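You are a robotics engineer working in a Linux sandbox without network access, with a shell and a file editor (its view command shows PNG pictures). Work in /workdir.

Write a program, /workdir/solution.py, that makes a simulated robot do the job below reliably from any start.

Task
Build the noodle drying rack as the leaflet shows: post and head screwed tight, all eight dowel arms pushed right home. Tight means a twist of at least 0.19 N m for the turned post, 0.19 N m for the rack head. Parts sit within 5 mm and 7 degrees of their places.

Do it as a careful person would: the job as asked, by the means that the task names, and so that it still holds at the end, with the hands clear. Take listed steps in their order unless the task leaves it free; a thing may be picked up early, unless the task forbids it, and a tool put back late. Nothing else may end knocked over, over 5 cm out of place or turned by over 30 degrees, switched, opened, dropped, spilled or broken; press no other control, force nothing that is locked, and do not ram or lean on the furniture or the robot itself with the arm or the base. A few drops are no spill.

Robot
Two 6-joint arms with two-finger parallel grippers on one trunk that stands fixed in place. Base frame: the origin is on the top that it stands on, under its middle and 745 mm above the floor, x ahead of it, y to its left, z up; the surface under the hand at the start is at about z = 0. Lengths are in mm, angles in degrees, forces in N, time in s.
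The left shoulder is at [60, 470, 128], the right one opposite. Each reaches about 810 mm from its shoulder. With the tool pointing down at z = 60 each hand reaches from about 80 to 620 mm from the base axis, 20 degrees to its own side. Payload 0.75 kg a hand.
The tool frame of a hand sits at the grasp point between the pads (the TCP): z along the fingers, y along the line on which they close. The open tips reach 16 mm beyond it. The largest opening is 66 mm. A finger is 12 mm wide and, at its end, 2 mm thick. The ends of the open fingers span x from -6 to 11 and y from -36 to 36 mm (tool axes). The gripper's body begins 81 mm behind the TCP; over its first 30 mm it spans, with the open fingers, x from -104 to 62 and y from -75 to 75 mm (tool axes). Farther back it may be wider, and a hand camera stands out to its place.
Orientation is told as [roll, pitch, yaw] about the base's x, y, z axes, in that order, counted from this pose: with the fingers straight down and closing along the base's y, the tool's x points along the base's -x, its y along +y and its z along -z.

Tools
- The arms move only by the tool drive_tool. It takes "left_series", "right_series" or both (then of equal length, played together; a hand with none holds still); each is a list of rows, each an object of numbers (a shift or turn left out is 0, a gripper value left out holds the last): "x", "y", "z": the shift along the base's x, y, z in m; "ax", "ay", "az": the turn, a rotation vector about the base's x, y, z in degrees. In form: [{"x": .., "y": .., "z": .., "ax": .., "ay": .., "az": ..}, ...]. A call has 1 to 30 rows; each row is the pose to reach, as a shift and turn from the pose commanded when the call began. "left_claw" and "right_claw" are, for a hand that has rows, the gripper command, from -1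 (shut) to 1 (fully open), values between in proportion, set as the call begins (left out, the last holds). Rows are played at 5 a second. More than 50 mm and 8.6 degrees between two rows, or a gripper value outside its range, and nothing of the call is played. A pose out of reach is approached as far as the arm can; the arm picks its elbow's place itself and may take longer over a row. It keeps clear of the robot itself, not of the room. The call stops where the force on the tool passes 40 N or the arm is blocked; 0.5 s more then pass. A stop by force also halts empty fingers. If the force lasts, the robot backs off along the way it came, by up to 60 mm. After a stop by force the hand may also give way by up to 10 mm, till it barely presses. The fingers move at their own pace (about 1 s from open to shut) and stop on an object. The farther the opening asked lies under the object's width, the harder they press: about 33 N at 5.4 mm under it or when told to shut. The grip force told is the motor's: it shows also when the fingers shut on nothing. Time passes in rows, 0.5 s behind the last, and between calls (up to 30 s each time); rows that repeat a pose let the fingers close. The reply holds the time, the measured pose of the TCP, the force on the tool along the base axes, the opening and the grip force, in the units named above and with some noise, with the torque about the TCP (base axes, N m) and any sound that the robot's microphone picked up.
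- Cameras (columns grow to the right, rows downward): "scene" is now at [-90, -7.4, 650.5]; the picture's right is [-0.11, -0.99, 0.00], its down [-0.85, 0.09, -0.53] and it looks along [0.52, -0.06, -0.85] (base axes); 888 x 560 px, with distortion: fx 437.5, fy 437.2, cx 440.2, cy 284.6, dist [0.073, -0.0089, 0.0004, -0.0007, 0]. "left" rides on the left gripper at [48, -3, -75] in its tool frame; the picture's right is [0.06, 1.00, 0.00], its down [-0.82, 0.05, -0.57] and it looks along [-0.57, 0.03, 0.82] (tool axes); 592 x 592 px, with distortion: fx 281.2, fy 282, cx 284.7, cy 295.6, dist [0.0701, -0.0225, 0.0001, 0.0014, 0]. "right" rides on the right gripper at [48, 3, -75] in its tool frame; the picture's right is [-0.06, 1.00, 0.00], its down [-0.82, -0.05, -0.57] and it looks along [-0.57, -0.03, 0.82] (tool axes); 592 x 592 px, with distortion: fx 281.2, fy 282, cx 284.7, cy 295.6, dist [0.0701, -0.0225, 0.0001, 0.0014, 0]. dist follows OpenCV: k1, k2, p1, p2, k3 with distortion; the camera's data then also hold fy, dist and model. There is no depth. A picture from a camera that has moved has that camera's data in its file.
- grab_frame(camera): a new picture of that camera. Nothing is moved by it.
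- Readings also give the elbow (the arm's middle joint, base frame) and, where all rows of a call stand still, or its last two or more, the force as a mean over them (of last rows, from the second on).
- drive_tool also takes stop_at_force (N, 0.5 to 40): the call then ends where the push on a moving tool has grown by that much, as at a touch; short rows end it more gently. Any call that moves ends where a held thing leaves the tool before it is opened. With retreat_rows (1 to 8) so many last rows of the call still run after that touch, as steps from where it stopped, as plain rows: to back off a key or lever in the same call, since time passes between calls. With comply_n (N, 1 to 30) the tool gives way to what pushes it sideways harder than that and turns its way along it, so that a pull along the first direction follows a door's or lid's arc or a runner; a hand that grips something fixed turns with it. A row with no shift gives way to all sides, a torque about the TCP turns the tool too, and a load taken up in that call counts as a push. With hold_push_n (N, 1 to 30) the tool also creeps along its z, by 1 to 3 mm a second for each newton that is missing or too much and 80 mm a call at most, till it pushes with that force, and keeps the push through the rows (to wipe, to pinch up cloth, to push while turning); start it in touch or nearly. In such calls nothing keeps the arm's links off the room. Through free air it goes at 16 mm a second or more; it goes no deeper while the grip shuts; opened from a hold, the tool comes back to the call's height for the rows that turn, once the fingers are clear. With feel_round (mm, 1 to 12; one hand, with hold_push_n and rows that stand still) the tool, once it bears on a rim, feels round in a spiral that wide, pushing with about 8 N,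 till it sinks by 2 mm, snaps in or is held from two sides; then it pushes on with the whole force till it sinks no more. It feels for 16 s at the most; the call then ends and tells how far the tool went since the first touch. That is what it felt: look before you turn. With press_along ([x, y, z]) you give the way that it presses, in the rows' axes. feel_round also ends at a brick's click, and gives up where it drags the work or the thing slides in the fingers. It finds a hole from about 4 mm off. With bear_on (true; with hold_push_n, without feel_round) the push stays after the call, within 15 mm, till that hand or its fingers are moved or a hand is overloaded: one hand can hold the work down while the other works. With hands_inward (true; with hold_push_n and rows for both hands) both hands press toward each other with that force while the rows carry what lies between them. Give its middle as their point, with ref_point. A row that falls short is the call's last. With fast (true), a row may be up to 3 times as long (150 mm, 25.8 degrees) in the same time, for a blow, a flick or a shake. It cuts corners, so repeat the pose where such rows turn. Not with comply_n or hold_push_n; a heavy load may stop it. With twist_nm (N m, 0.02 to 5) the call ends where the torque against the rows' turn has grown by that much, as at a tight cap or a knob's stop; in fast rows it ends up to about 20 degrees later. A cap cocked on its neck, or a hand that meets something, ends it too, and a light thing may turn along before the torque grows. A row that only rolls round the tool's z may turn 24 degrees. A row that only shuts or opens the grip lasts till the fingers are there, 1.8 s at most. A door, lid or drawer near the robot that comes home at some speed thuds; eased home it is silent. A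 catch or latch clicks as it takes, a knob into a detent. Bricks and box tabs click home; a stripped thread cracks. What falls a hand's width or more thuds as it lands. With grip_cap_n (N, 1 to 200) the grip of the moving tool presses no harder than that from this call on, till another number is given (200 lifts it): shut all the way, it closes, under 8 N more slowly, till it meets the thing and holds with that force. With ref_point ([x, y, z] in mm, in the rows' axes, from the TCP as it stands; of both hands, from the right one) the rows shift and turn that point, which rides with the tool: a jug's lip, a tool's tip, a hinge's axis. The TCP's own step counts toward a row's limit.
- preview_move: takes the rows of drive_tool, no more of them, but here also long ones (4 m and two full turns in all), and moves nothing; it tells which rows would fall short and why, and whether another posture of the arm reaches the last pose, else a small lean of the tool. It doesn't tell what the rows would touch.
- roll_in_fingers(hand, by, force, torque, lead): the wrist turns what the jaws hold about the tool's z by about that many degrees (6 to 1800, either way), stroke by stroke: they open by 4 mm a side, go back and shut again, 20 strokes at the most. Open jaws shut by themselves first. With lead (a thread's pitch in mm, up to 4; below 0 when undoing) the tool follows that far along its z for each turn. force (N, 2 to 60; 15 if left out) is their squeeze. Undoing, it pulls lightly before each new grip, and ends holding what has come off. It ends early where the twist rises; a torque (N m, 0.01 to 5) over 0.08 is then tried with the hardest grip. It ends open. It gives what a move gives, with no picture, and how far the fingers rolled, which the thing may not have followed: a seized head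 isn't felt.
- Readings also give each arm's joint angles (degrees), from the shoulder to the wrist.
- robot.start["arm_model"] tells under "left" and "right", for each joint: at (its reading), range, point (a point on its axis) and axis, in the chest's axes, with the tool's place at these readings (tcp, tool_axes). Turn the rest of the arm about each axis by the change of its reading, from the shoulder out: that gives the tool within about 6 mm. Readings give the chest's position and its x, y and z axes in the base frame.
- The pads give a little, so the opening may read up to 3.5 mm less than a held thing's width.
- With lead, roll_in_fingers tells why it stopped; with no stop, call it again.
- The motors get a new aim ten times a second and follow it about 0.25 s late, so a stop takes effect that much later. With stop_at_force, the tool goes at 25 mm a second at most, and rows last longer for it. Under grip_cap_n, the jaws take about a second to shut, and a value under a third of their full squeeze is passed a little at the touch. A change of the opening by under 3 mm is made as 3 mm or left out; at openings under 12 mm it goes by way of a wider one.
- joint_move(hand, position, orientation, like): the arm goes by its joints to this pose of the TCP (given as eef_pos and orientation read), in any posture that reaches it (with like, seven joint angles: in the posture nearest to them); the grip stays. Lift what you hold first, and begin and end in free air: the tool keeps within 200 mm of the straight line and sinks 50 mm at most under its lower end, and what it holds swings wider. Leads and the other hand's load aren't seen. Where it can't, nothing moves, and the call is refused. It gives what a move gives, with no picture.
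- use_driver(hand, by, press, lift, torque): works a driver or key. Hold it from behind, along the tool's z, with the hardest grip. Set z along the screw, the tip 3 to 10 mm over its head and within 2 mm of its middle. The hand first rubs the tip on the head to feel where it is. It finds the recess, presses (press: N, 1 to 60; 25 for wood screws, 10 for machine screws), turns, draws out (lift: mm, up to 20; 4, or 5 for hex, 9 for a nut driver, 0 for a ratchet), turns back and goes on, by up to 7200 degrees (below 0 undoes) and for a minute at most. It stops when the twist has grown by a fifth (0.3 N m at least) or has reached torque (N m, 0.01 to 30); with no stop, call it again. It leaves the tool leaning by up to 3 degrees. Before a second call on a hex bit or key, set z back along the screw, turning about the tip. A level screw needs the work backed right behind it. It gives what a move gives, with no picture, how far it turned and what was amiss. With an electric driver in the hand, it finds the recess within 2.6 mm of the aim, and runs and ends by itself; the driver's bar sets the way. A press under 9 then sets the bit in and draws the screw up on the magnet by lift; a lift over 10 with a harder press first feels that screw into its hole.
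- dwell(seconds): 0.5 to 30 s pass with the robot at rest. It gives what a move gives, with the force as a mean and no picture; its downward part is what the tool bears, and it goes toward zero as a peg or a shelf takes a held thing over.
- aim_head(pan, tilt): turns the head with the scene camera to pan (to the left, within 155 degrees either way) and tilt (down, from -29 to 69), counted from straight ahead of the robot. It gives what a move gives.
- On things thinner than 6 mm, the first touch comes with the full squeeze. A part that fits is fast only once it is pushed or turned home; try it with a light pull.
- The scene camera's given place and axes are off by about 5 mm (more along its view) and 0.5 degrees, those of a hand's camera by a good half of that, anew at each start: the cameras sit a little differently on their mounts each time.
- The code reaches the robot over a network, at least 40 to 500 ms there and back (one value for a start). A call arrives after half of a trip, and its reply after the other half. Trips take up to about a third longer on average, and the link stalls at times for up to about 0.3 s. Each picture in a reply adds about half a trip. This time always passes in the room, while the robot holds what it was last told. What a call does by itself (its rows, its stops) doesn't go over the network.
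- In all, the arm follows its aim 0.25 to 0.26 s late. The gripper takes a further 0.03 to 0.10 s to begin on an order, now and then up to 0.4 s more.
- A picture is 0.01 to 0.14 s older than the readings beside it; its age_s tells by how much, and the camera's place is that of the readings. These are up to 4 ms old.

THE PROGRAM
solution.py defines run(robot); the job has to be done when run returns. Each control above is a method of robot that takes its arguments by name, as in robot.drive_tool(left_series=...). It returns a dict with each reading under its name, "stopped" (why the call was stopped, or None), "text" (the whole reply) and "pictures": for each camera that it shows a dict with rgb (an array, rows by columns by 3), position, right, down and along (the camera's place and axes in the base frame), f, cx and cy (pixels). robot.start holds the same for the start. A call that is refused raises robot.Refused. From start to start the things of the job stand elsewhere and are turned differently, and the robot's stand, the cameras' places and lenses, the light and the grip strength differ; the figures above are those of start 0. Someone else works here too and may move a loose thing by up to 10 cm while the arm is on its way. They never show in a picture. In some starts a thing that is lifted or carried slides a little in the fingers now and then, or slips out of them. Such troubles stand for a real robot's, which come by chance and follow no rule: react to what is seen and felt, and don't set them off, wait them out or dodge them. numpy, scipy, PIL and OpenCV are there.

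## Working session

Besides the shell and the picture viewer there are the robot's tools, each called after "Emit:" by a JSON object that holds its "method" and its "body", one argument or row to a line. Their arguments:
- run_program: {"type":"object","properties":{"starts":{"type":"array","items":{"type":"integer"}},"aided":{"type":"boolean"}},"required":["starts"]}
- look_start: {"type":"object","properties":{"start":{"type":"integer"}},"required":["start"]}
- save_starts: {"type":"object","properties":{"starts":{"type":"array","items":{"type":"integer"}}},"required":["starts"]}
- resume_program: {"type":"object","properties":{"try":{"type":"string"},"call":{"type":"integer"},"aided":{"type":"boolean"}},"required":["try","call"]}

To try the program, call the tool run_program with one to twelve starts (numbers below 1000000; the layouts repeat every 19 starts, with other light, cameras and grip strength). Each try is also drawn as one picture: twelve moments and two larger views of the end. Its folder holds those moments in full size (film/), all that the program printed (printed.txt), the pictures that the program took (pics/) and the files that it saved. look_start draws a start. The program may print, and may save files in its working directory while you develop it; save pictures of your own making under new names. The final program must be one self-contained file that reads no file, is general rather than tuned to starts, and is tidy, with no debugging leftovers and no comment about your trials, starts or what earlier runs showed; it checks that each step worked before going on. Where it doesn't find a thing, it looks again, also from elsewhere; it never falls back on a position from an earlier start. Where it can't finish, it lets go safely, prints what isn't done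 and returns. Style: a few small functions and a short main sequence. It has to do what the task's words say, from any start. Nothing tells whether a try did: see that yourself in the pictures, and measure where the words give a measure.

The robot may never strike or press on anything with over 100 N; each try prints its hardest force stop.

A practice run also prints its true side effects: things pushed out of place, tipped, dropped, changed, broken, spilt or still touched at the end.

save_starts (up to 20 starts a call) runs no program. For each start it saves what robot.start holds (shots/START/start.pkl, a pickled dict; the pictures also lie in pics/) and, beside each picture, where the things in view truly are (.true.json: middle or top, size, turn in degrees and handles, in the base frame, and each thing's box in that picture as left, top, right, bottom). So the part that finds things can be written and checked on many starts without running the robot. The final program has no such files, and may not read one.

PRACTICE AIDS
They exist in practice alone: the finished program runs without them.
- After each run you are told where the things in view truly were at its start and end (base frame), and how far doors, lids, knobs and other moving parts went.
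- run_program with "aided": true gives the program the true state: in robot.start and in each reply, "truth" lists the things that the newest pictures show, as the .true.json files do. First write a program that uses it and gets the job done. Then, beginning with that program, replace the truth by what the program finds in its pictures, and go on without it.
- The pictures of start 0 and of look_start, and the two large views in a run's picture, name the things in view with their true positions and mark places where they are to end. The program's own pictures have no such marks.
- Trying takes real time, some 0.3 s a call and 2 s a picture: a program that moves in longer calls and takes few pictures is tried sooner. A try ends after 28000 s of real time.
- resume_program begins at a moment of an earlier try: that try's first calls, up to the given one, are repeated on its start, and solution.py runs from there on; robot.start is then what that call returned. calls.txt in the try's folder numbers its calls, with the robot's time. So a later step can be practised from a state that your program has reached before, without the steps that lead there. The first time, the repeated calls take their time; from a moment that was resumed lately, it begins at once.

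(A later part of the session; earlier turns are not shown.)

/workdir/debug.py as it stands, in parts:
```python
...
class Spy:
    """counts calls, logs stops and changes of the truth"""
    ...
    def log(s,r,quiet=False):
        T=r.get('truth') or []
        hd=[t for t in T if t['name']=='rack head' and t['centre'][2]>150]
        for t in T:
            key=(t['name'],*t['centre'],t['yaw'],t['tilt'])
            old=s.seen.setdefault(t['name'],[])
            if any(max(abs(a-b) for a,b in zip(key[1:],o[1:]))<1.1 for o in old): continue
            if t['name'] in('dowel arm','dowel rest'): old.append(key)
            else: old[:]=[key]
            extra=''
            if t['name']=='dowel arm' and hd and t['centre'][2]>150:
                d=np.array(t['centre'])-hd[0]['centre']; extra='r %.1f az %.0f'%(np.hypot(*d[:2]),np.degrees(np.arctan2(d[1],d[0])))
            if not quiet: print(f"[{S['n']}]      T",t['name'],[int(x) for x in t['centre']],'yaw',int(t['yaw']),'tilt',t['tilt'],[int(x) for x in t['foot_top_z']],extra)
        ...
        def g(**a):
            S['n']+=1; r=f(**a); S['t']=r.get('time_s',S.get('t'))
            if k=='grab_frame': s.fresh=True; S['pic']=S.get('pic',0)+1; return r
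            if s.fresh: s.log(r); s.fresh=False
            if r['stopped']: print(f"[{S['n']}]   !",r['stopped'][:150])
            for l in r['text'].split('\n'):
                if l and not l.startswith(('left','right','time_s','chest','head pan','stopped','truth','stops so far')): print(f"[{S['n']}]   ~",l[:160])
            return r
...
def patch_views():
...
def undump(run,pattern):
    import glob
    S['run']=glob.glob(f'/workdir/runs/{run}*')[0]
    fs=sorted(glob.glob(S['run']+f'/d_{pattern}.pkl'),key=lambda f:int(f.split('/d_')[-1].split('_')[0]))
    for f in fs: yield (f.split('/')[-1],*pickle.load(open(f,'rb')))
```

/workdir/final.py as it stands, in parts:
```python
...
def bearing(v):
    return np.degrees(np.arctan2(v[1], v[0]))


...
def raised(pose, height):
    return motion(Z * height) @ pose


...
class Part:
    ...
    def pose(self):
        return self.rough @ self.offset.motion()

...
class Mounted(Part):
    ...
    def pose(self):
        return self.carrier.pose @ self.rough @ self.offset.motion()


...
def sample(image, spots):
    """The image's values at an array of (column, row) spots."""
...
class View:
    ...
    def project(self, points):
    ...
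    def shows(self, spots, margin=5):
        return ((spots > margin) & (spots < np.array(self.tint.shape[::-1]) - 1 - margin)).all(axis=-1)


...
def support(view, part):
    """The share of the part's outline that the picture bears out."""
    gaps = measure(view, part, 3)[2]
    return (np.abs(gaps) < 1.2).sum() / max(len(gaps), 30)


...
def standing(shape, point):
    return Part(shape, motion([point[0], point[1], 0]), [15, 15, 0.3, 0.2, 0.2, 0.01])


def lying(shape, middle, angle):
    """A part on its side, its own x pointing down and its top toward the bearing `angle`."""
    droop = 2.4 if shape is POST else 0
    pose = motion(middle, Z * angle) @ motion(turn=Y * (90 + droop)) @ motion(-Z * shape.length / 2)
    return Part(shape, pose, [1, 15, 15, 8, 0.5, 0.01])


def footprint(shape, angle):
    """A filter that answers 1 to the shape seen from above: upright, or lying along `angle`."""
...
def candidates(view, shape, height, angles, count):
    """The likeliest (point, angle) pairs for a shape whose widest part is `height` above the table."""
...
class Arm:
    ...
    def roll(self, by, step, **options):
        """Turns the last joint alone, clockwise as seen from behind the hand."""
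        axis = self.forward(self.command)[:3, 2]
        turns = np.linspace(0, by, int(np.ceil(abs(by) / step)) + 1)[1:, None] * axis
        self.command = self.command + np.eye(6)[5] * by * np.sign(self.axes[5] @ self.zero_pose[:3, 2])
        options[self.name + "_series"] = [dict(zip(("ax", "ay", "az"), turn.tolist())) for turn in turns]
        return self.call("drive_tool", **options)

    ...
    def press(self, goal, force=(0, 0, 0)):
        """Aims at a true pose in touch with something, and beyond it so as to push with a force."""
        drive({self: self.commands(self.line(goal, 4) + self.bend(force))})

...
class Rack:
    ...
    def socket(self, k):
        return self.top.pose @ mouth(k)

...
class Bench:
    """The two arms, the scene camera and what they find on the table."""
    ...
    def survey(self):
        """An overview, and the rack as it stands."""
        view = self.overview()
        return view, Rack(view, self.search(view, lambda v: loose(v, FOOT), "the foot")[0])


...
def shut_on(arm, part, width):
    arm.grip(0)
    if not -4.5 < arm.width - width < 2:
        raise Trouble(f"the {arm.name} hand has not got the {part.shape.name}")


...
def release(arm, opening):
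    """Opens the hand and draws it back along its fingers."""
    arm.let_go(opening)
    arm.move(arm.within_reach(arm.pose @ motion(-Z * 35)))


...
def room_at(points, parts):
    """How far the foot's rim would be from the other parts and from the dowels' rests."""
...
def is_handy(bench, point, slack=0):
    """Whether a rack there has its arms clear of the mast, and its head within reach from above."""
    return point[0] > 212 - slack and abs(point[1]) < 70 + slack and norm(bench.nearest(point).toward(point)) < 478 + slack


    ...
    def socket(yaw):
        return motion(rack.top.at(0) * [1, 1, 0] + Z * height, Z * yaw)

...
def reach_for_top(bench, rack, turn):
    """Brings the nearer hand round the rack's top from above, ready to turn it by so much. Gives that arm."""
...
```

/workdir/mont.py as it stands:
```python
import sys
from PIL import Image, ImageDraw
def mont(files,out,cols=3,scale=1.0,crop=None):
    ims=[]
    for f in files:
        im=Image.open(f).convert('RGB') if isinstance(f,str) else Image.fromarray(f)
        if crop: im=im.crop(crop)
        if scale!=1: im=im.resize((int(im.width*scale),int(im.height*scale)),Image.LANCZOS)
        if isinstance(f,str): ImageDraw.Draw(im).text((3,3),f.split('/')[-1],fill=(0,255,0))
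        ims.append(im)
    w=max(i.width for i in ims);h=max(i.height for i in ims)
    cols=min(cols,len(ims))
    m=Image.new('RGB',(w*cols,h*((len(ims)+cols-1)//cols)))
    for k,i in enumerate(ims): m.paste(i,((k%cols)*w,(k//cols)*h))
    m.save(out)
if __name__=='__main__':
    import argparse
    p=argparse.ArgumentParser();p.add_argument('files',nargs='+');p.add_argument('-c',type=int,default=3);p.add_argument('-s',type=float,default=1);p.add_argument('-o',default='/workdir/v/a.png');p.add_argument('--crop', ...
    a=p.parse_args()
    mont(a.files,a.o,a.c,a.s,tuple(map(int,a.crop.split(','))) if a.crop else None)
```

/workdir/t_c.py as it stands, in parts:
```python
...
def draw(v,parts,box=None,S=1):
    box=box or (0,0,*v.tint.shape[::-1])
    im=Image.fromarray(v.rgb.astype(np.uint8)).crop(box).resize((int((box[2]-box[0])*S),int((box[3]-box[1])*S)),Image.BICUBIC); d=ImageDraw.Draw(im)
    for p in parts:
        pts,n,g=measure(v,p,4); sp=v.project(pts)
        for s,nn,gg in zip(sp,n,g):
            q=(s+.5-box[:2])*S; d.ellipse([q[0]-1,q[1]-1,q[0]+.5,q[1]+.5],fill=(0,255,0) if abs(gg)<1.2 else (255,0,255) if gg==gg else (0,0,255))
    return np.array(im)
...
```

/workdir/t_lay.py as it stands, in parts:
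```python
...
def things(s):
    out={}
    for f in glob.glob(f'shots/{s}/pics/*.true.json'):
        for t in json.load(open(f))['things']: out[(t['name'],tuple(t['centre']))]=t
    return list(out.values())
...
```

```bash
cd /workdir; for r in 020 021 022 025; do echo "--- $r"; cut -c1-220 runs/${r}_start0/printed.txt | grep -v "^$" | tail -32; done
```

```text
--- 020
     head [216.0, -4.0, 229.0] 70.0 0 r 100.9 az 70.3 z 214 pitch 3.6 yaw -110 | r 97.4 az -109.2 z 214 pitch 3.2 yaw 71
F9 left tip [-2.5  3.5 23.9] rot [-0.6 -0.5 -0.2] F [ -2.2  -4.3 -19.2] right tip [-0.   1.3 23.6] rot [-0.2  0.2  0.1] F [ -3.2   0.8 -18.6] []
     head [216.0, -4.0, 229.0] 70.0 0 r 101.2 az 69.8 z 214 pitch 3.6 yaw -110 | r 97.4 az -109.2 z 214 pitch 3.2 yaw 71
F12 left tip [-3.1  4.3 24.6] rot [-0.8 -0.6 -0.3] F [ -3.3  -0.7 -23.3] right tip [-0.4  1.2 23.6] rot [-0.1  0.1  0.1] F [ -3.5  -0.  -23.2] []
     head [216.0, -4.0, 229.0] 70.0 0 r 100.0 az 70.1 z 214 pitch 3.6 yaw -110 | r 97.4 az -109.2 z 214 pitch 3.2 yaw 71
F15 left tip [-3.9  4.7 25.1] rot [-0.9 -0.8 -0.3] F [ -6.    3.5 -26.6] right tip [-0.1  0.9 23.5] rot [-0.   0.2  0.1] F [  2.   -0.8 -32.3] []
     head [216.0, -4.0, 229.0] 70.0 0 r 99.0 az 69.9 z 214 pitch 3.6 yaw -110 | r 97.4 az -109.2 z 214 pitch 3.2 yaw 71
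   ! stopped in row 2 (left hand): the arm was blocked (hand on something outside); the commanded pose is now the measured one
F18 left tip [-5.   3.7 26.8] rot [-0.8 -1.1 -0.7] F [ 0.   0.9 -0. ] right tip [ 0.2  0.8 23.3] rot [0.  0.3 0.3] F [-2.1  0.9  1.2] ['stops so far: 1']
     head [216.0, -4.0, 229.0] 70.0 0 r 98.7 az 70.5 z 214 pitch 3.2 yaw -110 | r 97.4 az -109.2 z 214 pitch 3.2 yaw 71
Traceback (most recent call last):
  File "solution.py", line 32, in run
    both([(a,a.commands(a.line(goal(a,25),count=2)+a.bend(M[a][:3,2]*F))) for a in K]); rep(f'F{F}')
    ~~~~^^^^^^^^^^^^^^^^^^^^^^^^^^^^^^^^^^^^^^^^^^^^^^^^^^^^^^^^^^^^^^^^^^^^^^^^^^^^^^
  File "/workdir/exp.py", line 62, in both
    return a.call('drive_tool',**args,**o)
           ~~~~~~^^^^^^^^^^^^^^^^^^^^^^^^^
  File "/workdir/arms.py", line 115, in call
    reply = getattr(self.robot, control)(**arguments)
  File "/workdir/exp.py", line 9, in g
    s.n+=1; r=f(**a); s.last=r; return r
              ~^^^^^
Refused: row 1 steps farther than a row can; nothing moved
--- 021
right_elbow: [61.1, -467.0, 434.0]
left joints allow a turn about the tool's z of: [100.0, -250.0]
right joints allow a turn about the tool's z of: [170.0, -170.0]
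chest position: [0.1, -0.1, 128.1]
chest axes: [[1.0, 0.0, 0.0], [0.0, 1.0, 0.0], [0.0, 0.0, 1.0]]
head pan, tilt: [-6.1, 58.3]
     head [207.0, -6.0, 229.0] 75.0 0 r 98.3 az 77.7 z 214 pitch 3.2 yaw -101 | r 98.8 az -105.9 z 214 pitch 3.2 yaw 74
time_s: 499.4
left_eef_pos: [223.1, 93.6, 235.2]
left_orientation: [-3.6, -41.0, -112.2]
left_wrist_force: [0.1, 0.0, -2.9]
left_mean force: [1.31, 1.6, -2.57]
left_torque: [-0.08, -0.25, 0.2]
left_width: 32.6
left_grip_force: 0.0
left_joint angles: [49.2, -2.4, 0.0, 100.9, 40.7, 69.5, -75.1]
left_elbow: [90.7, 434.0, 430.1]
right_eef_pos: [176.9, -117.1, 223.6]
right_orientation: [1.1, -20.5, 73.1]
right_wrist_force: [0.3, 1.5, 1.5]
right_mean force: [0.39, 0.91, 1.22]
right_torque: [-0.17, 0.16, 0.0]
right_width: 33.4
right_grip_force: 0.2
right_joint angles: [70.6, -10.7, 0.0, 105.1, 2.2, 65.2, -3.3]
right_elbow: [61.1, -467.0, 434.0]
left joints allow a turn about the tool's z of: [100.0, -250.0]
right joints allow a turn about the tool's z of: [170.0, -170.0]
chest position: [0.1, -0.1, 128.1]
chest axes: [[1.0, 0.0, 0.0], [0.0, 1.0, 0.0], [0.0, 0.0, 1.0]]
head pan, tilt: [-6.1, 58.3]
     head [207.0, -6.0, 229.0] 75.0 0 r 98.3 az 77.7 z 214 pitch 3.2 yaw -101 | r 98.8 az -105.9 z 214 pitch 3.2 yaw 74
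--- 022
     head [216.0, -4.0, 229.0] 70.0 0 r 100.9 az 70.3 z 213 pitch 3.9 yaw -110 | r 98.4 az -109.0 z 214 pitch 3.2 yaw 71
25 left tip [ 8.   1.3 22.8] F [ 2.3 -7.4 -5.3] right tip [ 7.   1.1 23.6] F [  3.2   0.3 -13.4] []
     head [216.0, -3.0, 229.0] 70.0 0 r 101.2 az 69.8 z 214 pitch 3.6 yaw -110 | r 98.4 az -109.0 z 214 pitch 3.2 yaw 71
26 left tip [ 4.4  2.2 24.4] F [ 4.2 -7.3 -4.8] right tip [ 5.5  0.1 24.4] F [  4.6  -0.2 -11.8] []
     head [217.0, -2.0, 229.0] 70.0 0 r 98.1 az 69.7 z 214 pitch 3.9 yaw -110 | r 98.4 az -109.0 z 215 pitch 2.8 yaw 72
26 left tip [ 2.   2.  24.9] F [ 4.5 -6.5 -5.6] right tip [ 3.5  0.3 24.7] F [ 4.9  1.5 -9. ] []
     head [217.0, -2.0, 229.0] 70.0 0 r 98.1 az 69.7 z 215 pitch 2.8 yaw -110 | r 98.4 az -109.0 z 216 pitch 1.6 yaw 72
26 left tip [ 1.2  2.1 24.9] F [ 5.4 -7.  -6.4] right tip [ 2.3  0.1 24.6] F [  5.9  -0.2 -10.4] []
     head [217.0, -2.0, 229.0] 70.0 0 r 98.1 az 69.7 z 215 pitch 2.4 yaw -110 | r 98.4 az -109.0 z 217 pitch 1.3 yaw 72
F3 left tip [ 1.3  3.1 24.7] F [ 4.  -6.2 -8.4] right tip [ 2.5 -0.5 24.9] F [  1.5   1.6 -11.2] []
     head [217.0, -2.0, 229.0] 70.0 0 r 98.1 az 69.7 z 215 pitch 2.4 yaw -110 | r 98.4 az -109.0 z 217 pitch 1.3 yaw 72
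F6 left tip [ 0.9  2.8 24.5] F [  5.5  -8.3 -11.4] right tip [ 2.2 -0.8 25.2] F [  5.    1.7 -15.2] []
     head [217.0, -2.0, 229.0] 70.0 0 r 98.1 az 69.7 z 216 pitch 2.0 yaw -111 | r 98.4 az -109.0 z 217 pitch 0.9 yaw 72
F9 left tip [ 0.8  3.2 24.3] F [  4.5  -5.6 -13.3] right tip [ 2.  -0.4 25.3] F [  3.6   0.7 -17.7] []
     head [217.0, -2.0, 229.0] 70.0 0 r 98.1 az 69.7 z 216 pitch 2.0 yaw -111 | r 98.4 az -109.0 z 217 pitch 0.9 yaw 72
F12 left tip [ 0.5  3.1 24.1] F [  4.   -5.4 -17.7] right tip [ 1.5 -0.2 25.7] F [  1.6  -1.  -20.9] []
     head [217.0, -2.0, 229.0] 70.0 0 r 98.1 az 69.7 z 216 pitch 2.0 yaw -111 | r 97.4 az -109.2 z 217 pitch 0.9 yaw 72
F15 left tip [ 0.1  3.8 24. ] F [  0.1  -2.5 -19.6] right tip [-0.5  0.2 25.6] F [ -0.1   0.6 -21.3] []
     head [217.0, -1.0, 229.0] 70.0 0 r 97.5 az 69.0 z 216 pitch 2.0 yaw -111 | r 98.4 az -109.0 z 218 pitch 0.5 yaw 72
F18 left tip [-0.1  4.8 23.9] F [  0.4  -2.7 -22.5] right tip [-0.7  0.3 25.8] F [  4.1  -0.6 -30.3] []
     head [216.0, -1.0, 229.0] 70.0 0 r 97.9 az 68.4 z 216 pitch 1.6 yaw -112 | r 98.0 az -108.4 z 218 pitch 0.5 yaw 72
F21 left tip [-0.6  5.7 23.2] F [  2.1  -3.7 -26.7] right tip [-0.9  0.8 26.5] F [  6.5   0.7 -35.9] []
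     head [216.0, 0.0, 229.0] 69.0 0 r 97.9 az 68.4 z 216 pitch 1.6 yaw -112 | r 98.4 az -109.0 z 218 pitch 0.5 yaw 72
F24 left tip [ 1.4  6.2 23.1] F [  3.4  -6.7 -30.9] right tip [-1.4  1.4 26.7] F [  4.2   2.1 -36.4] []
     head [216.0, 0.0, 229.0] 69.0 0 r 98.2 az 67.9 z 215 pitch 2.0 yaw -112 | r 98.4 az -109.0 z 218 pitch 0.1 yaw 72
F27 left tip [ 1.   6.6 22.9] F [  4.9  -3.4 -32.8] right tip [-1.6  1.3 26.9] F [  2.5   1.8 -38.2] []
     head [216.0, 0.0, 229.0] 69.0 0 r 98.2 az 67.9 z 215 pitch 2.0 yaw -112 | r 98.4 az -109.0 z 218 pitch 0.5 yaw 72
   ! stopped in row 2 (right hand): the force on the tool passed its limit at 40 N (the readings are from after the stop); the commanded pose is now the measured one
F30 left tip [ 1.3  7.6 22.4] F [ 2.1 -2.6 -1.2] right tip [-2.1  1.3 27. ] F [-1.7  1.2  2.6] ['stops so far: 1, the hardest at 40 N']
     head [217.0, 0.0, 229.0] 70.0 0 r 97.9 az 68.4 z 215 pitch 2.0 yaw -112 | r 98.4 az -109.0 z 218 pitch 0.9 yaw 71
off left tip [0.2 1.1 5. ] F [-0.8  8.   4.4] right tip [-3.4 -0.7  6.1] F [-2.1  0.1  7.7] ['stops so far: 1, the hardest at 40 N']
     head [217.0, 0.0, 229.0] 70.0 0 r 97.9 az 68.4 z 214 pitch 3.2 yaw -112 | r 98.4 az -109.0 z 215 pitch 3.2 yaw 71
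--- 025
[171]   sight left [-6.  -0.2  0.5  0.   1.  -0.1] [ 1.3 -4.  -1.5  0.2 -0.2  0.9] 0.27 0.72 rack 0.34 0.7 [255.9  31.6  -0. ] origin [263.5  31.6  65.4]
Trouble: the post does not sit in the hand as it should
[172]      T turned post [261, 34, 233] yaw 71 tilt 1 [138, 328] 
== step 2 call 182 t 323.4 cpu 22
[183]   rack [256.4  31.9  -0. ] 0.78 0.0 0.0 [256.4  31.8  28. ] [256.3  31.7 204. ]
[184]      T turned post [452, 319, 23] yaw 155 tilt 92 [-9, 55] 
[187]   hover left post 80 0.6 [453.1 306.   23.2] [-0.4 -7.   0.3]
[189]   hover left post 28 0.57 [453.5 307.2  23.4] [0.4 1.2 0.2]
[196]   yaw 260 -100.26 [ 44.2   1.8 113.1  96.6  54.2  64.3]
[199]   sight left [-2.8 -0.2 -2.1  0.1  0.9  0.3] [ 0.8 -3.9 -1.4  0.2 -0.2  0.9] 0.25 0.71 rack 0.33 0.68 [255.9  31.7   0. ] origin [263.7  33.2  67.7]
Trouble: the post does not sit in the hand as it should
[200]      T turned post [262, 36, 239] yaw 73 tilt 1 [144, 334] 
== step 2 call 211 t 372.9 cpu 24
[212]   rack [256.3  31.9  -0. ] 0.8 0.0 0.0 [256.3  31.8  28. ] [256.2  31.7 204. ]
[213]      T turned post [451, 318, 23] yaw 156 tilt 92 [-9, 55] 
[216]   hover left post 80 0.62 [452.8 305.   23.2] [-0.1 -6.6  0.4]
[218]   hover left post 28 0.59 [452.6 305.5  23.4] [-0.2  0.6  0.2]
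[225]   yaw 260 -99.94 [ 44.1   1.4 114.3  96.5  53.8  64.3]
[228]   sight left [-2.6 -0.2 -1.1  0.   0.6  0.1] [ 1.1 -4.  -1.4  0.2 -0.1  0.9] 0.28 0.67 rack 0.33 0.67 [255.8  31.6   0. ] origin [265.1  32.2  68.7]
Trouble: the post does not sit in the hand as it should
[229]      T turned post [259, 36, 238] yaw 72 tilt 1 [143, 333] 
== step 2 call 240 t 422.0 cpu 25
[241]   rack [256.4  31.9   0. ] 0.76 0.0 0.0 [256.3  31.8  28. ] [256.2  31.7 204. ]
[242]      T turned post [451, 318, 23] yaw 162 tilt 92 [-10, 56] 
[246]   hover left post 80 0.6 [451.9 305.2  22.7] [-0.1 -6.5 -0. ]
[248]   hover left post 28 0.5 [452.3 307.4  22.9] [0.3 2.2 0.2]
[256]   settle left 6 [ 1.  -0.8  1.7]
[261]   yaw 260 -99.8 [ 44.2   1.1 114.4  96.7  53.6  64. ]
[265]   sight left [-3.1 -0.1  1.6  0.   1.3  0.3] [ 0.8 -3.9 -1.7  0.2 -0.1  0.9] 0.19 0.79 rack 0.38 0.68 [255.8  31.6   0. ] origin [263.2  28.8  66.4]
Trouble: the post does not sit in the hand as it should
[266]      T turned post [260, 34, 236] yaw 73 tilt 2 [140, 331] 
Not done screwing on the post
```

View /workdir/start0/pics/000_scene.png

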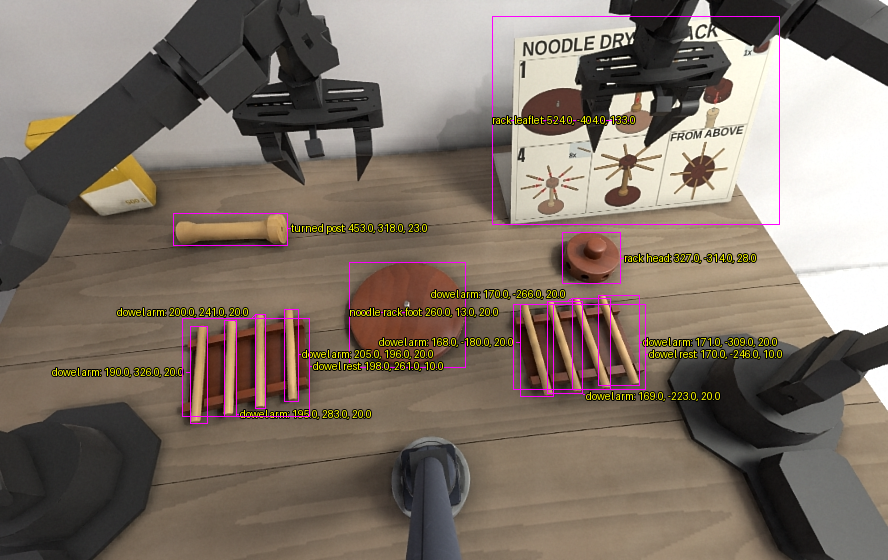

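```bash
cd /workdir; cp final.py old/final_v1.py; cat > x1.py <<'F'
from task import *
import debug, pickle
def load(robot,run,n):
    debug.patch_views()
    first,bench=pickle.load(open(f'/workdir/runs/{run}/ck_{n}.pkl','rb')); robot=debug.Spy(robot,n); bench.robot=robot
    robot.log=lambda *a:None
    for a in bench.arms: a.robot=robot
    return robot,bench
def state(robot,tag):
    robot.grab_frame(camera='scene'); T=robot.dwell(seconds=0.5)['truth']
    hd=[t for t in T if t['name']=='rack head'][0]
    ds=[np.array(t['centre'])-hd['centre'] for t in T if t['name']=='dowel arm' and t['centre'][2]>150]
    pairs=sorted((round(bearing(a)),round(norm(a-b)/2,1)) for a in ds for b in ds if norm((a+b)[:2])<15 and a[1]>b[1])
    print(tag,'head',hd['centre'],hd['yaw'],'pairs',pairs)
def run(robot):
    robot,bench=load(robot,'028_start0',489)
    import task
    task.dbg=lambda *a:None
    for step,lift,n in ((10,0,1),(3,0,1),(23,0,1),(10,3,1),(3,3,1),(10,8,1),(3,8,1)):
        view,rack=bench.survey(); state(robot,'before')
        print('   vision',[(round(bearing(rack.socket(k)[:3,2])),round(s.offset.value[2],1)) for k,s in rack.spokes.items()])
        arm=reach_for_top(bench,rack,135); g=arm.pose
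        shut_on(arm,rack.top,32)
        r=robot.dwell(seconds=0.5); print('step',step,'lift',lift,'gripped',(arm.pose-g)[:3,3],r[arm.name+'_wrist_force'],arm.width)
        if lift:
            arm.press(raised(arm.pose,lift),Z*4); r=robot.dwell(seconds=0.5); print('   lifted',(arm.pose-g)[:3,3],r[arm.name+'_wrist_force'])
        j=arm.joints[5]
        for i in range(3):
            arm.roll(45,step); print('   rolled',round(arm.joints[5]-j),'twist %.2f'%arm.twist,(arm.pose-g)[:3,3])
        if lift: arm.press(raised(arm.pose,g[2,3]-arm.pose[2,3]-0.5))
        arm.press(arm.pose); release(arm,56)
    view,rack=bench.survey(); state(robot,'end')
F
cat > solution.py <<'F'
import sys; sys.path.insert(0,'/workdir')
from x1 import run
F
```

```text
(no output)
```

Emit:
{"method": "resume_program", "body": {
  "try": "028_start0",
  "call": 489,
  "aided": true
}}

```text
start 0: the program ran to its end; ended at 1091 s after 175 calls; force stops 0; side effects: none; picture: runs/029_start0/film.png
truly, at the start (base frame, mm): noodle rack foot middle [260.0, 13.0, 20.0], turned 165.0 degrees; dowel arm middle [190.0, 326.0, 20.0], turned 6.0 degrees; dowel arm middle [195.0, 283.0, 20.0], turned 6.0 degrees; dowel arm middle [200.0, 241.0, 20.0], turned 6.0 degrees; dowel arm middle [205.0, 196.0, 20.0], turned 6.0 degrees; dowel arm middle [168.0, -180.0, 20.0], turned 1.0 degrees; dowel arm middle [169.0, -223.0, 20.0], turned 1.0 degrees; dowel arm middle [170.0, -266.0, 20.0], turned 1.0 degrees; dowel arm middle [171.0, -309.0, 20.0], turned 1.0 degrees; turned post middle [453.0, 318.0, 23.0], turned 85.0 degrees; rack head middle [327.0, -314.0, 28.0], turned -118.0 degrees; rack leaflet middle [524.0, -404.0, 133.0], turned -90.0 degrees; dowel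 rest middle [170.0, -246.0, 10.0], turned -89.0 degrees; dowel rest middle [198.0, 261.0, 10.0], turned -84.0 degrees
truly, at the end (base frame, mm): noodle rack foot middle [262.0, 71.0, 20.0], turned -128.0 degrees; dowel arm middle [191.0, 329.0, 20.0], turned 6.0 degrees; dowel arm middle [195.0, 286.0, 20.0], turned 6.0 degrees; dowel arm middle [256.0, -28.0, 214.0], turned 86.0 degrees; dowel arm middle [339.0, 137.0, 213.0], turned -140.0 degrees; dowel arm middle [186.0, 6.0, 214.0], turned 40.0 degrees; dowel arm middle [269.0, 171.0, 214.0], turned -95.0 degrees; dowel arm middle [170.0, -264.0, 20.0], turned 1.0 degrees; dowel arm middle [171.0, -307.0, 20.0], turned 1.0 degrees; turned post middle [262.0, 71.0, 121.0], turned 131.0 degrees; rack head middle [262.0, 71.0, 229.0], turned -48.0 degrees; rack leaflet middle [524.0, -404.0, 133.0], turned -90.0 degrees; fine semolina bag middle [565.0, 520.0, 85.0], turned -80.0 degrees
 (152, np.float64(-0.2)), (-73, np.float64(2.7)), (-28, np.float64(2.4))]
step 3 lift 0 gripped [-0.9 -0.9 -0.1] [2.4, -3.2, 0.0] 30.5
   rolled -44 twist 0.05 [-1.6  0.4 -0.1]
   rolled -89 twist 0.08 [-1.2  0.3 -0.2]
   rolled -134 twist 0.06 [-2.   0.1 -0.2]
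before head [270.0, 66.0, 229.0] -111.0 pairs [(23, np.float64(99.1)), (158, np.float64(99.9))]
   vision [(23, np.float64(2.5)), (158, np.float64(2.2)), (-157, np.float64(-5.4)), (-22, np.float64(3.6))]
step 23 lift 0 gripped [-0.2  0.1 -0. ] [8.5, -12.9, 3.6] 31.0
   rolled -43 twist 0.30 [-0.3  1.5 -0.4]
   rolled -89 twist 0.02 [-1.   2.  -0.2]
   rolled -134 twist 0.15 [-0.5  1.6 -0.3]
before head [270.0, 68.0, 229.0] 131.0 pairs [(40, np.float64(101.1)), (85, np.float64(99.8))]
   vision [(41, np.float64(3.1)), (86, np.float64(1.9)), (-139, np.float64(1.5)), (-94, np.float64(2.4))]
step 10 lift 3 gripped [-0.1  0.4  0. ] [1.6, -2.6, -0.3] 30.7
   lifted [-0.6  1.8  0.8] [-2.2, 2.2, -8.6]
   rolled -45 twist -0.00 [-0.8  2.   4.3]
   rolled -90 twist 0.03 [-0.3  1.6  4.4]
   rolled -135 twist -0.02 [0.2 1.5 3.5]
before head [268.0, 71.0, 229.0] -3.0 pairs [(85, np.float64(100.9)), (131, np.float64(99.6))]
   vision [(86, np.float64(2.9)), (131, np.float64(4.9)), (-94, np.float64(3.2)), (-49, np.float64(3.4))]
step 3 lift 3 gripped [-0.3 -1.2  0.2] [-4.9, 8.8, -1.1] 30.7
   lifted [-1.3  0.3  2.9] [-2.6, 4.5, -11.1]
   rolled -44 twist -0.02 [-2.  -1.2  4.7]
   rolled -90 twist 0.06 [-1.6 -1.8  5.1]
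   rolled -135 twist 0.03 [-1.1 -2.1  5.1]
before head [265.0, 72.0, 229.0] -138.0 pairs [(131, np.float64(101.0)), (177, np.float64(99.7))]
   vision [(132, np.float64(3.2)), (177, np.float64(-1.0)), (-48, np.float64(4.0)), (-3, np.float64(3.4))]
step 10 lift 8 gripped [-0.1 -0.8 -0.2] [3.8, -7.4, 1.5] 31.0
   lifted [-1.  -1.7  3.5] [-8.5, 15.0, -17.7]
   rolled -45 twist 0.01 [-0.5 -2.9  3.2]
   rolled -90 twist -0.03 [-0.5 -2.9  3.1]
   rolled -135 twist -0.01 [-0.7 -3.   3. ]
before head [264.0, 71.0, 229.0] 88.0 pairs [(42, np.float64(99.9)), (176, np.float64(100.7))]
   vision [(42, np.float64(2.6)), (177, np.float64(1.6)), (-138, np.float64(1.1)), (-3, np.float64(3.8))]
step 3 lift 8 gripped [-0.3  0.3 -0.3] [3.5, -6.2, 1.0] 30.7
   lifted [-0.8  1.   4.4] [-5.8, 11.0, -16.5]
   rolled -45 twist -0.03 [-0.6 -0.3  6.5]
   rolled -90 twist 0.03 [-0.9  0.2  5.3]
   rolled -135 twist 0.06 [-0.1 -0.7  4.2]
end head [262.0, 71.0, 229.0] -48.0 pairs [(41, np.float64(100.7)), (86, np.float64(99.7))]
```

```bash
cd /workdir; head -12 runs/029_start0/printed.txt
```

```text
before head [269.0, 61.0, 229.0] 140.0 pairs [(50, np.float64(99.2)), (94, np.float64(98.4))]
   vision [(50, np.float64(2.1)), (95, np.float64(0.4)), (-130, np.float64(1.3)), (-85, np.float64(0.9))]
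step 10 lift 0 gripped [-0.6  0.9  0.4] [-2.1, 3.5, -4.4] 30.2
   rolled -43 twist 0.31 [ 0.2  1.  -0.2]
   rolled -89 twist 0.06 [ 0.2  1.6 -0.5]
   rolled -134 twist 0.08 [ 0.2  1.3 -0.6]
before head [271.0, 64.0, 229.0] 17.0 pairs [(106, np.float64(100.2)), (152, np.float64(98.7))]
   vision [(107, np.float64(2.2)), (152, np.float64(-0.2)), (-73, np.float64(2.7)), (-28, np.float64(2.4))]
step 3 lift 0 gripped [-0.9 -0.9 -0.1] [2.4, -3.2, 0.0] 30.5
   rolled -44 twist 0.05 [-1.6  0.4 -0.1]
   rolled -89 twist 0.08 [-1.2  0.3 -0.2]
   rolled -134 twist 0.06 [-2.   0.1 -0.2]
```

```bash
cd /workdir; cat t_c.py | head -40; cat t_f.py; sed -n '/== step 4 call 654/,$p' runs/028_start0/printed.txt | cut -c1-200; ls runs/028_start0/*survey* | tr '\n' ' '
```

```text
import os,sys; os.environ['OMP_NUM_THREADS']='1'
from task import *
from t_lay import things
from dev import loadpic
import pickle,glob
from PIL import Image, ImageDraw
from mont import mont
def draw(v,parts,box=None,S=1):
    box=box or (0,0,*v.tint.shape[::-1])
    im=Image.fromarray(v.rgb.astype(np.uint8)).crop(box).resize((int((box[2]-box[0])*S),int((box[3]-box[1])*S)),Image.BICUBIC); d=ImageDraw.Draw(im)
    for p in parts:
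        pts,n,g=measure(v,p,4); sp=v.project(pts)
        for s,nn,gg in zip(sp,n,g):
            q=(s+.5-box[:2])*S; d.ellipse([q[0]-1,q[1]-1,q[0]+.5,q[1]+.5],fill=(0,255,0) if abs(gg)<1.2 else (255,0,255) if gg==gg else (0,0,255))
    return np.array(im)
if __name__=='__main__':
    class Rb: start=pickle.load(open(f'/workdir/shots/0/start.pkl','rb'))
    b=Bench(Rb); fs=sorted(glob.glob('runs/025_start0/pics/*.png'))[3:14]
    views=[View(loadpic(fs[0]),b.mount)]; parts=loose_parts(views[0]); print([(p.shape.name,p.middle.round().tolist(),round(p.support,2)) for p in parts])
    for f in fs[1:]:
        arm=b.arms['right' in f]; pic=loadpic(f); arm.joints=arm.posture(camera_pose(pic)@inv(arm.camera)); views.append(View(pic,arm.mount,arm)); aim(views[-1],parts)
        fit(views,parts,[u for view in views for u in view.unknowns],reaches=(16,10,5)); print(arm.offsets.value,views[-1].play.value,views[-1].joints)
    fit(views,parts,[u for view in views for u in view.unknowns],reaches=(6,4,3,2,2))
    print([a.offsets.value for a in b.arms],[a.mount.value for a in b.arms],b.mount.value,[p.middle for p in parts])
    mont([draw(v,parts) for v in views[1:7]],'v/a.png',3)
from t_c import *
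for s in range(19):
    class Rb: start=pickle.load(open(f'/workdir/shots/{s}/start.pkl','rb'))
    b=Bench(Rb); T=things(s); v=View(Rb.start['pictures']['scene'],b.mount); out=[]
    for sh in(FOOT,POST,HEAD,DOWEL):
        good=[];bad=[]
        for p in loose(v,sh):
            d=min([norm(np.array(t['centre'])[:2]-p.middle[:2]) for t in T if sh.name in t['name'] and 'rest' not in t['name']]+[99])
            (good if d<22 else bad).append(int(p.support*100))
        out.append(f'{sh.name} {good[-3:]}{len(good) if sh is DOWEL else ""}'+(f' BAD{bad[:3]}' if bad else ''))
    print(s,' '.join(out))
== step 4 call 654 t 1034.7 cpu 21
[662]      T dowel arm [266, 163, 214] yaw 95 tilt 15 [203, 225] r 98.4 az 95
[662]      T dowel arm [285, -33, 214] yaw -84 tilt 15 [203, 225] r 98.5 az -84
[673]   rack [ 243.2 -146.1    0. ] 0.0 0.01 0.04 [ 243.2 -146.1   28. ] [ 243.2 -146.1  204.3]
Trouble: the head is not to be seen on the post
== step 4 call 673 t 1071.0 cpu 21
[679]   rack [275.1  63.7  -0.1] 0.85 0.51 0.81 [274.8  63.7  26.2] [274.8  64.2 201.1]
[679]     spoke 0 0.15 0.51 3.07
[679]     spoke 1 0.15 0.49 1.56
[679]     spoke 2 0.15 0.74 0.72
[679]     spoke 3 0.15 0.86 2.45
[679]     spoke 4 0.14 0.52 1.34
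[679]     spoke 5 0.14 0.49 0.53
[679]     spoke 6 0.14 0.72 0.79
[679]     spoke 7 0.15 0.74 3.64
[679]     yaw 5.74 5 3.64 0.61 [274.9  64.2 201.1]
BUILT

runs/028_start0/d_169_survey.pkl runs/028_start0/d_200_survey.pkl runs/028_start0/d_264_survey.pkl runs/028_start0/d_280_survey.pkl runs/028_start0/d_295_survey.pkl runs/028_start0/d_312_survey.pkl runs/028_start0/d_329_survey.pkl runs/028_start0/d_388_survey.pkl runs/028_start0/d_403_survey.pkl runs/028_start0/d_418_survey.pkl runs/028_start0/d_433_survey.pkl runs/028_start0/d_496_survey.pkl runs/028_start0/d_515_survey.pkl runs/028_start0/d_577_survey.pkl runs/028_start0/d_597_survey.pkl runs/028_start0/d_661_survey.pkl runs/028_start0/d_674_survey.pkl 
```

```bash
cd /workdir; cat > t1.py <<'F'
from t_c import *
import debug; debug.patch_views()
for name,view,bench in debug.undump('028','6*_survey'):
    print(name,[(p.round().tolist()) for p,a in candidates(view,FOOT,12,[None],3)])
    ims=[]
    for p,a in candidates(view,FOOT,12,[None],3):
        part=standing(FOOT,p); fit([view],[part],reaches=(6,4,3,2)); print('  ',part.at(0),support(view,part)); ims.append(part)
    ground = np.dstack([TABLE, np.full(TABLE.shape[:2], 12)]); spots = view.project(ground)
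    tint = sample(view.tint, spots) * -1 * view.shows(spots, 0)
    wood = (np.clip((tint - 0.04) / 0.08, 0, 1)).astype(np.float32); a=cv2.filter2D(wood,-1,footprint(FOOT,None)); print(a.max())
    if '661' in name: mont([draw(view,ims,(200,100,700,420),2),cv2.resize(np.dstack([wood*255]*3).astype(np.uint8)[::-1,::-1],None,fx=2,fy=2)],'v/a.png',2)
F
python t1.py
```

```text
d_661_survey.pkl [[168.0, -240.0, 12.0], [195.0, 260.0, 12.0], [462.0, 100.0, 12.0]]
   [ 164.2 -232.6   -0. ] 0.09398496240601503
   [192.1 259.7  -0. ] 0.06713780918727916
   [468.5  96.5   0. ] 0.07881773399014778
0.6380514
d_674_survey.pkl [[168.0, -240.0, 12.0], [195.0, 260.0, 12.0], [462.0, 100.0, 12.0]]
   [ 164.1 -231.8   -0. ] 0.13059701492537312
   [192.5 259.3  -0. ] 0.06713780918727916
   [468.4  98.6   0. ] 0.08955223880597014
0.6372668
```

View /workdir/v/a.png

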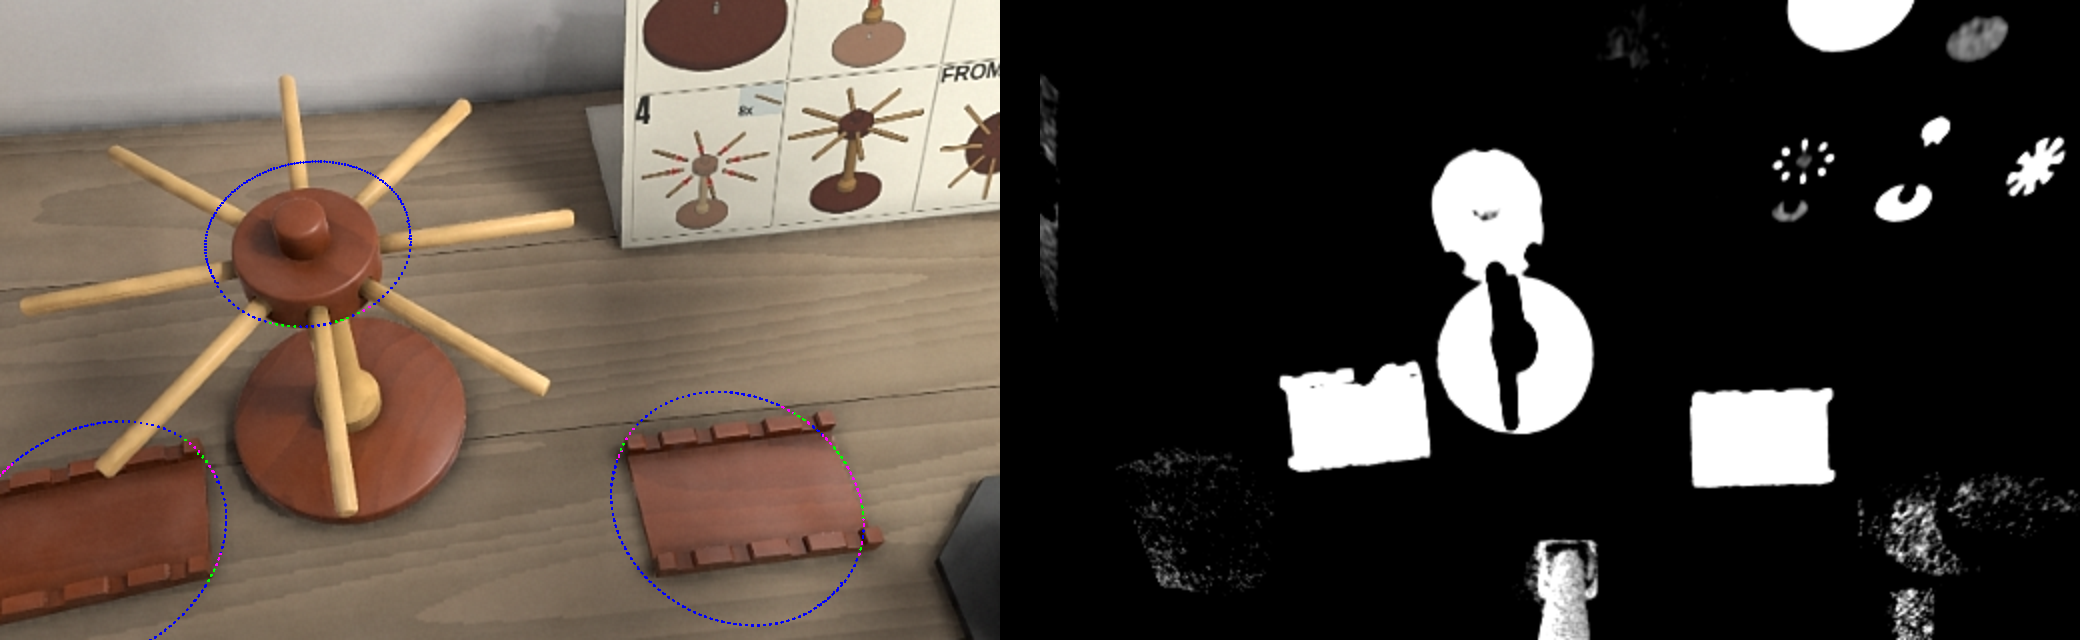

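```bash
cd /workdir; cat t_lay.py | head -20; cat > t2.py <<'F'
from t_c import *
for s in range(19):
    class Rb: start=pickle.load(open(f'/workdir/shots/{s}/start.pkl','rb'))
    b=Bench(Rb); T=things(s); parts=[]
    g=lambda n:[t for t in T if n in t['name']]
    foot=np.array(g('foot')[0]['centre'])*[1,1,0]
    for t in g('dowel arm'): parts.append(lying(DOWEL,t['centre'],t['yaw']))
    for t in g('head'): parts.append(standing(HEAD,t['centre']))
    for t in g('post'): parts.append(lying(POST,t['centre'],t['yaw']))
    spots = np.array([[x, y, 0] for x in range(214, 300, 4) for y in range(-68, 70, 4)], float)
    spots = spots[[is_handy(b, spot) for spot in spots]]
    spot = spots[np.argmax(room_at(spots, parts) - 0.1 * norm(spots - foot, axis=1))]
    print(s,foot[:2],'handy' if is_handy(b,foot,8) else ('->',spot[:2],room_at(spot[None],parts).round(),room_at(np.linspace(foot,spot),parts).min().round()),'rests',[(t['centre'][:2],t['yaw']) for t in g('rest')],'post',[t['centre'][:2] for t in g('post')],'head',[t['centre'][:2] for t in g('head')])
F
python t2.py
```

```text
import json,glob,numpy as np,cv2,pickle
from mont import mont
ims=[]
def things(s):
    out={}
    for f in glob.glob(f'shots/{s}/pics/*.true.json'):
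        for t in json.load(open(f))['things']: out[(t['name'],tuple(t['centre']))]=t
    return list(out.values())
def rect(t):
    a=np.radians(t['yaw']); u=np.array([np.cos(a),np.sin(a)]); v=np.array([-u[1],u[0]]); c=np.array(t['centre'][:2]); l,w=t['size'][:2]
    if t['name']=='turned post': l,w=189,40
    return np.array([c+u*l/2*i+v*w/2*j for i,j in((1,1),(1,-1),(-1,-1),(-1,1))])
if __name__=='__main__':
  for s in range(19):
    im=np.full((260,400,3),255,np.uint8); P=lambda p:(int(200-p[1]*.3),int(235-p[0]*.3))
    T=things(s); rests=[rect(t) for t in T if t['name']=='dowel rest' or t['name']=='dowel arm']
    for t in T:
        if t['name'] in('noodle rack foot','rack head'): cv2.circle(im,P(t['centre']),int(t['size'][0]*.15),(180,0,0),1)
        else: cv2.polylines(im,[np.array([P(p) for p in rect(t)])],True,(0,0,0),1)
    best=None
0 [260.  13.] ('->', array([250.,  32.]), array([40.]), np.float64(40.0)) rests [([170.0, -246.0], -89.0), ([198.0, 261.0], -84.0)] post [[453.0, 318.0]] head [[327.0, -314.0]]
1 [203.  40.] ('->', array([214.,  32.]), array([28.]), np.float64(22.0)) rests [([159.0, -177.0], -96.0), ([184.0, 248.0], -97.0)] post [[562.0, 317.0]] head [[338.0, -219.0]]
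2 [268.  41.] handy rests [([259.0, -289.0], -70.0), ([176.0, 272.0], -99.0)] post [[368.0, 283.0]] head [[421.0, -374.0]]
3 [194.  15.] ('->', array([214., -20.]), array([40.]), np.float64(31.0)) rests [([100.0, -249.0], -74.0), ([129.0, 245.0], -104.0)] post [[364.0, 432.0]] head [[283.0, -248.0]]
4 [245. -58.] handy rests [([252.0, -308.0], -125.0), ([216.0, 225.0], -72.0)] post [[548.0, 282.0]] head [[422.0, -324.0]]
5 [251.  -2.] ('->', array([242., -28.]), array([40.]), np.float64(40.0)) rests [([116.0, 252.0], -124.0), ([103.0, -279.0], -90.0)] post [[416.0, 235.0]] head [[270.0, -363.0]]
6 [252.  39.] handy rests [([175.0, -277.0], -72.0), ([183.0, 256.0], -79.0)] post [[418.0, 305.0]] head [[346.0, -233.0]]
7 [227.  10.] ('->', array([218.,  20.]), array([40.]), np.float64(40.0)) rests [([156.0, -242.0], -99.0), ([199.0, 289.0], -112.0)] post [[516.0, 237.0]] head [[400.0, -331.0]]
8 [264.  54.] handy rests [([201.0, -226.0], -82.0), ([255.0, 333.0], -101.0)] post [[472.0, 385.0]] head [[454.0, -244.0]]
9 [ 321. -138.] ('->', array([214., -68.]), array([37.]), np.float64(37.0)) rests [([238.0, -394.0], -72.0), ([243.0, 167.0], -119.0)] post [[565.0, 297.0]] head [[393.0, -388.0]]
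10 [176.  18.] ('->', array([218.,  20.]), array([37.]), np.float64(30.0)) rests [([146.0, -228.0], -90.0), ([139.0, 260.0], -124.0)] post [[412.0, 241.0]] head [[284.0, -320.0]]
11 [238.  -7.] ('->', array([230., -24.]), array([40.]), np.float64(40.0)) rests [([201.0, -278.0], -109.0), ([215.0, 268.0], -118.0)] post [[498.0, 409.0]] head [[365.0, -265.0]]
12 [217.  10.] ('->', array([218.,  20.]), array([40.]), np.float64(40.0)) rests [([163.0, -266.0], -111.0), ([159.0, 269.0], -110.0)] post [[415.0, 338.0]] head [[320.0, -270.0]]
13 [276. -54.] handy rests [([280.0, 209.0], -86.0), ([298.0, -317.0], -72.0)] post [[307.0, 332.0]] head [[447.0, -243.0]]
14 [210. -21.] handy rests [([160.0, -287.0], -65.0), ([173.0, 233.0], -83.0)] post [[374.0, 352.0]] head [[328.0, -265.0]]
15 [535. 260.] ('->', array([218.,  20.]), array([5.]), np.float64(-49.0)) rests [([297.0, -205.0], -97.0), ([193.0, 210.0], -93.0)] post [[396.0, 499.0]] head [[464.0, -247.0]]
16 [209.  18.] handy rests [([231.0, -214.0], -96.0), ([209.0, 257.0], -76.0)] post [[385.0, 442.0]] head [[382.0, -185.0]]
17 [227.  17.] handy rests [([140.0, -254.0], -117.0), ([69.0, 237.0], -92.0)] post [[292.0, 390.0]] head [[308.0, -240.0]]
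18 [281. -12.] ('->', array([266., -40.]), array([40.]), np.float64(40.0)) rests [([253.0, -296.0], -52.0), ([139.0, 257.0], -80.0)] post [[522.0, 341.0]] head [[418.0, -258.0]]
```

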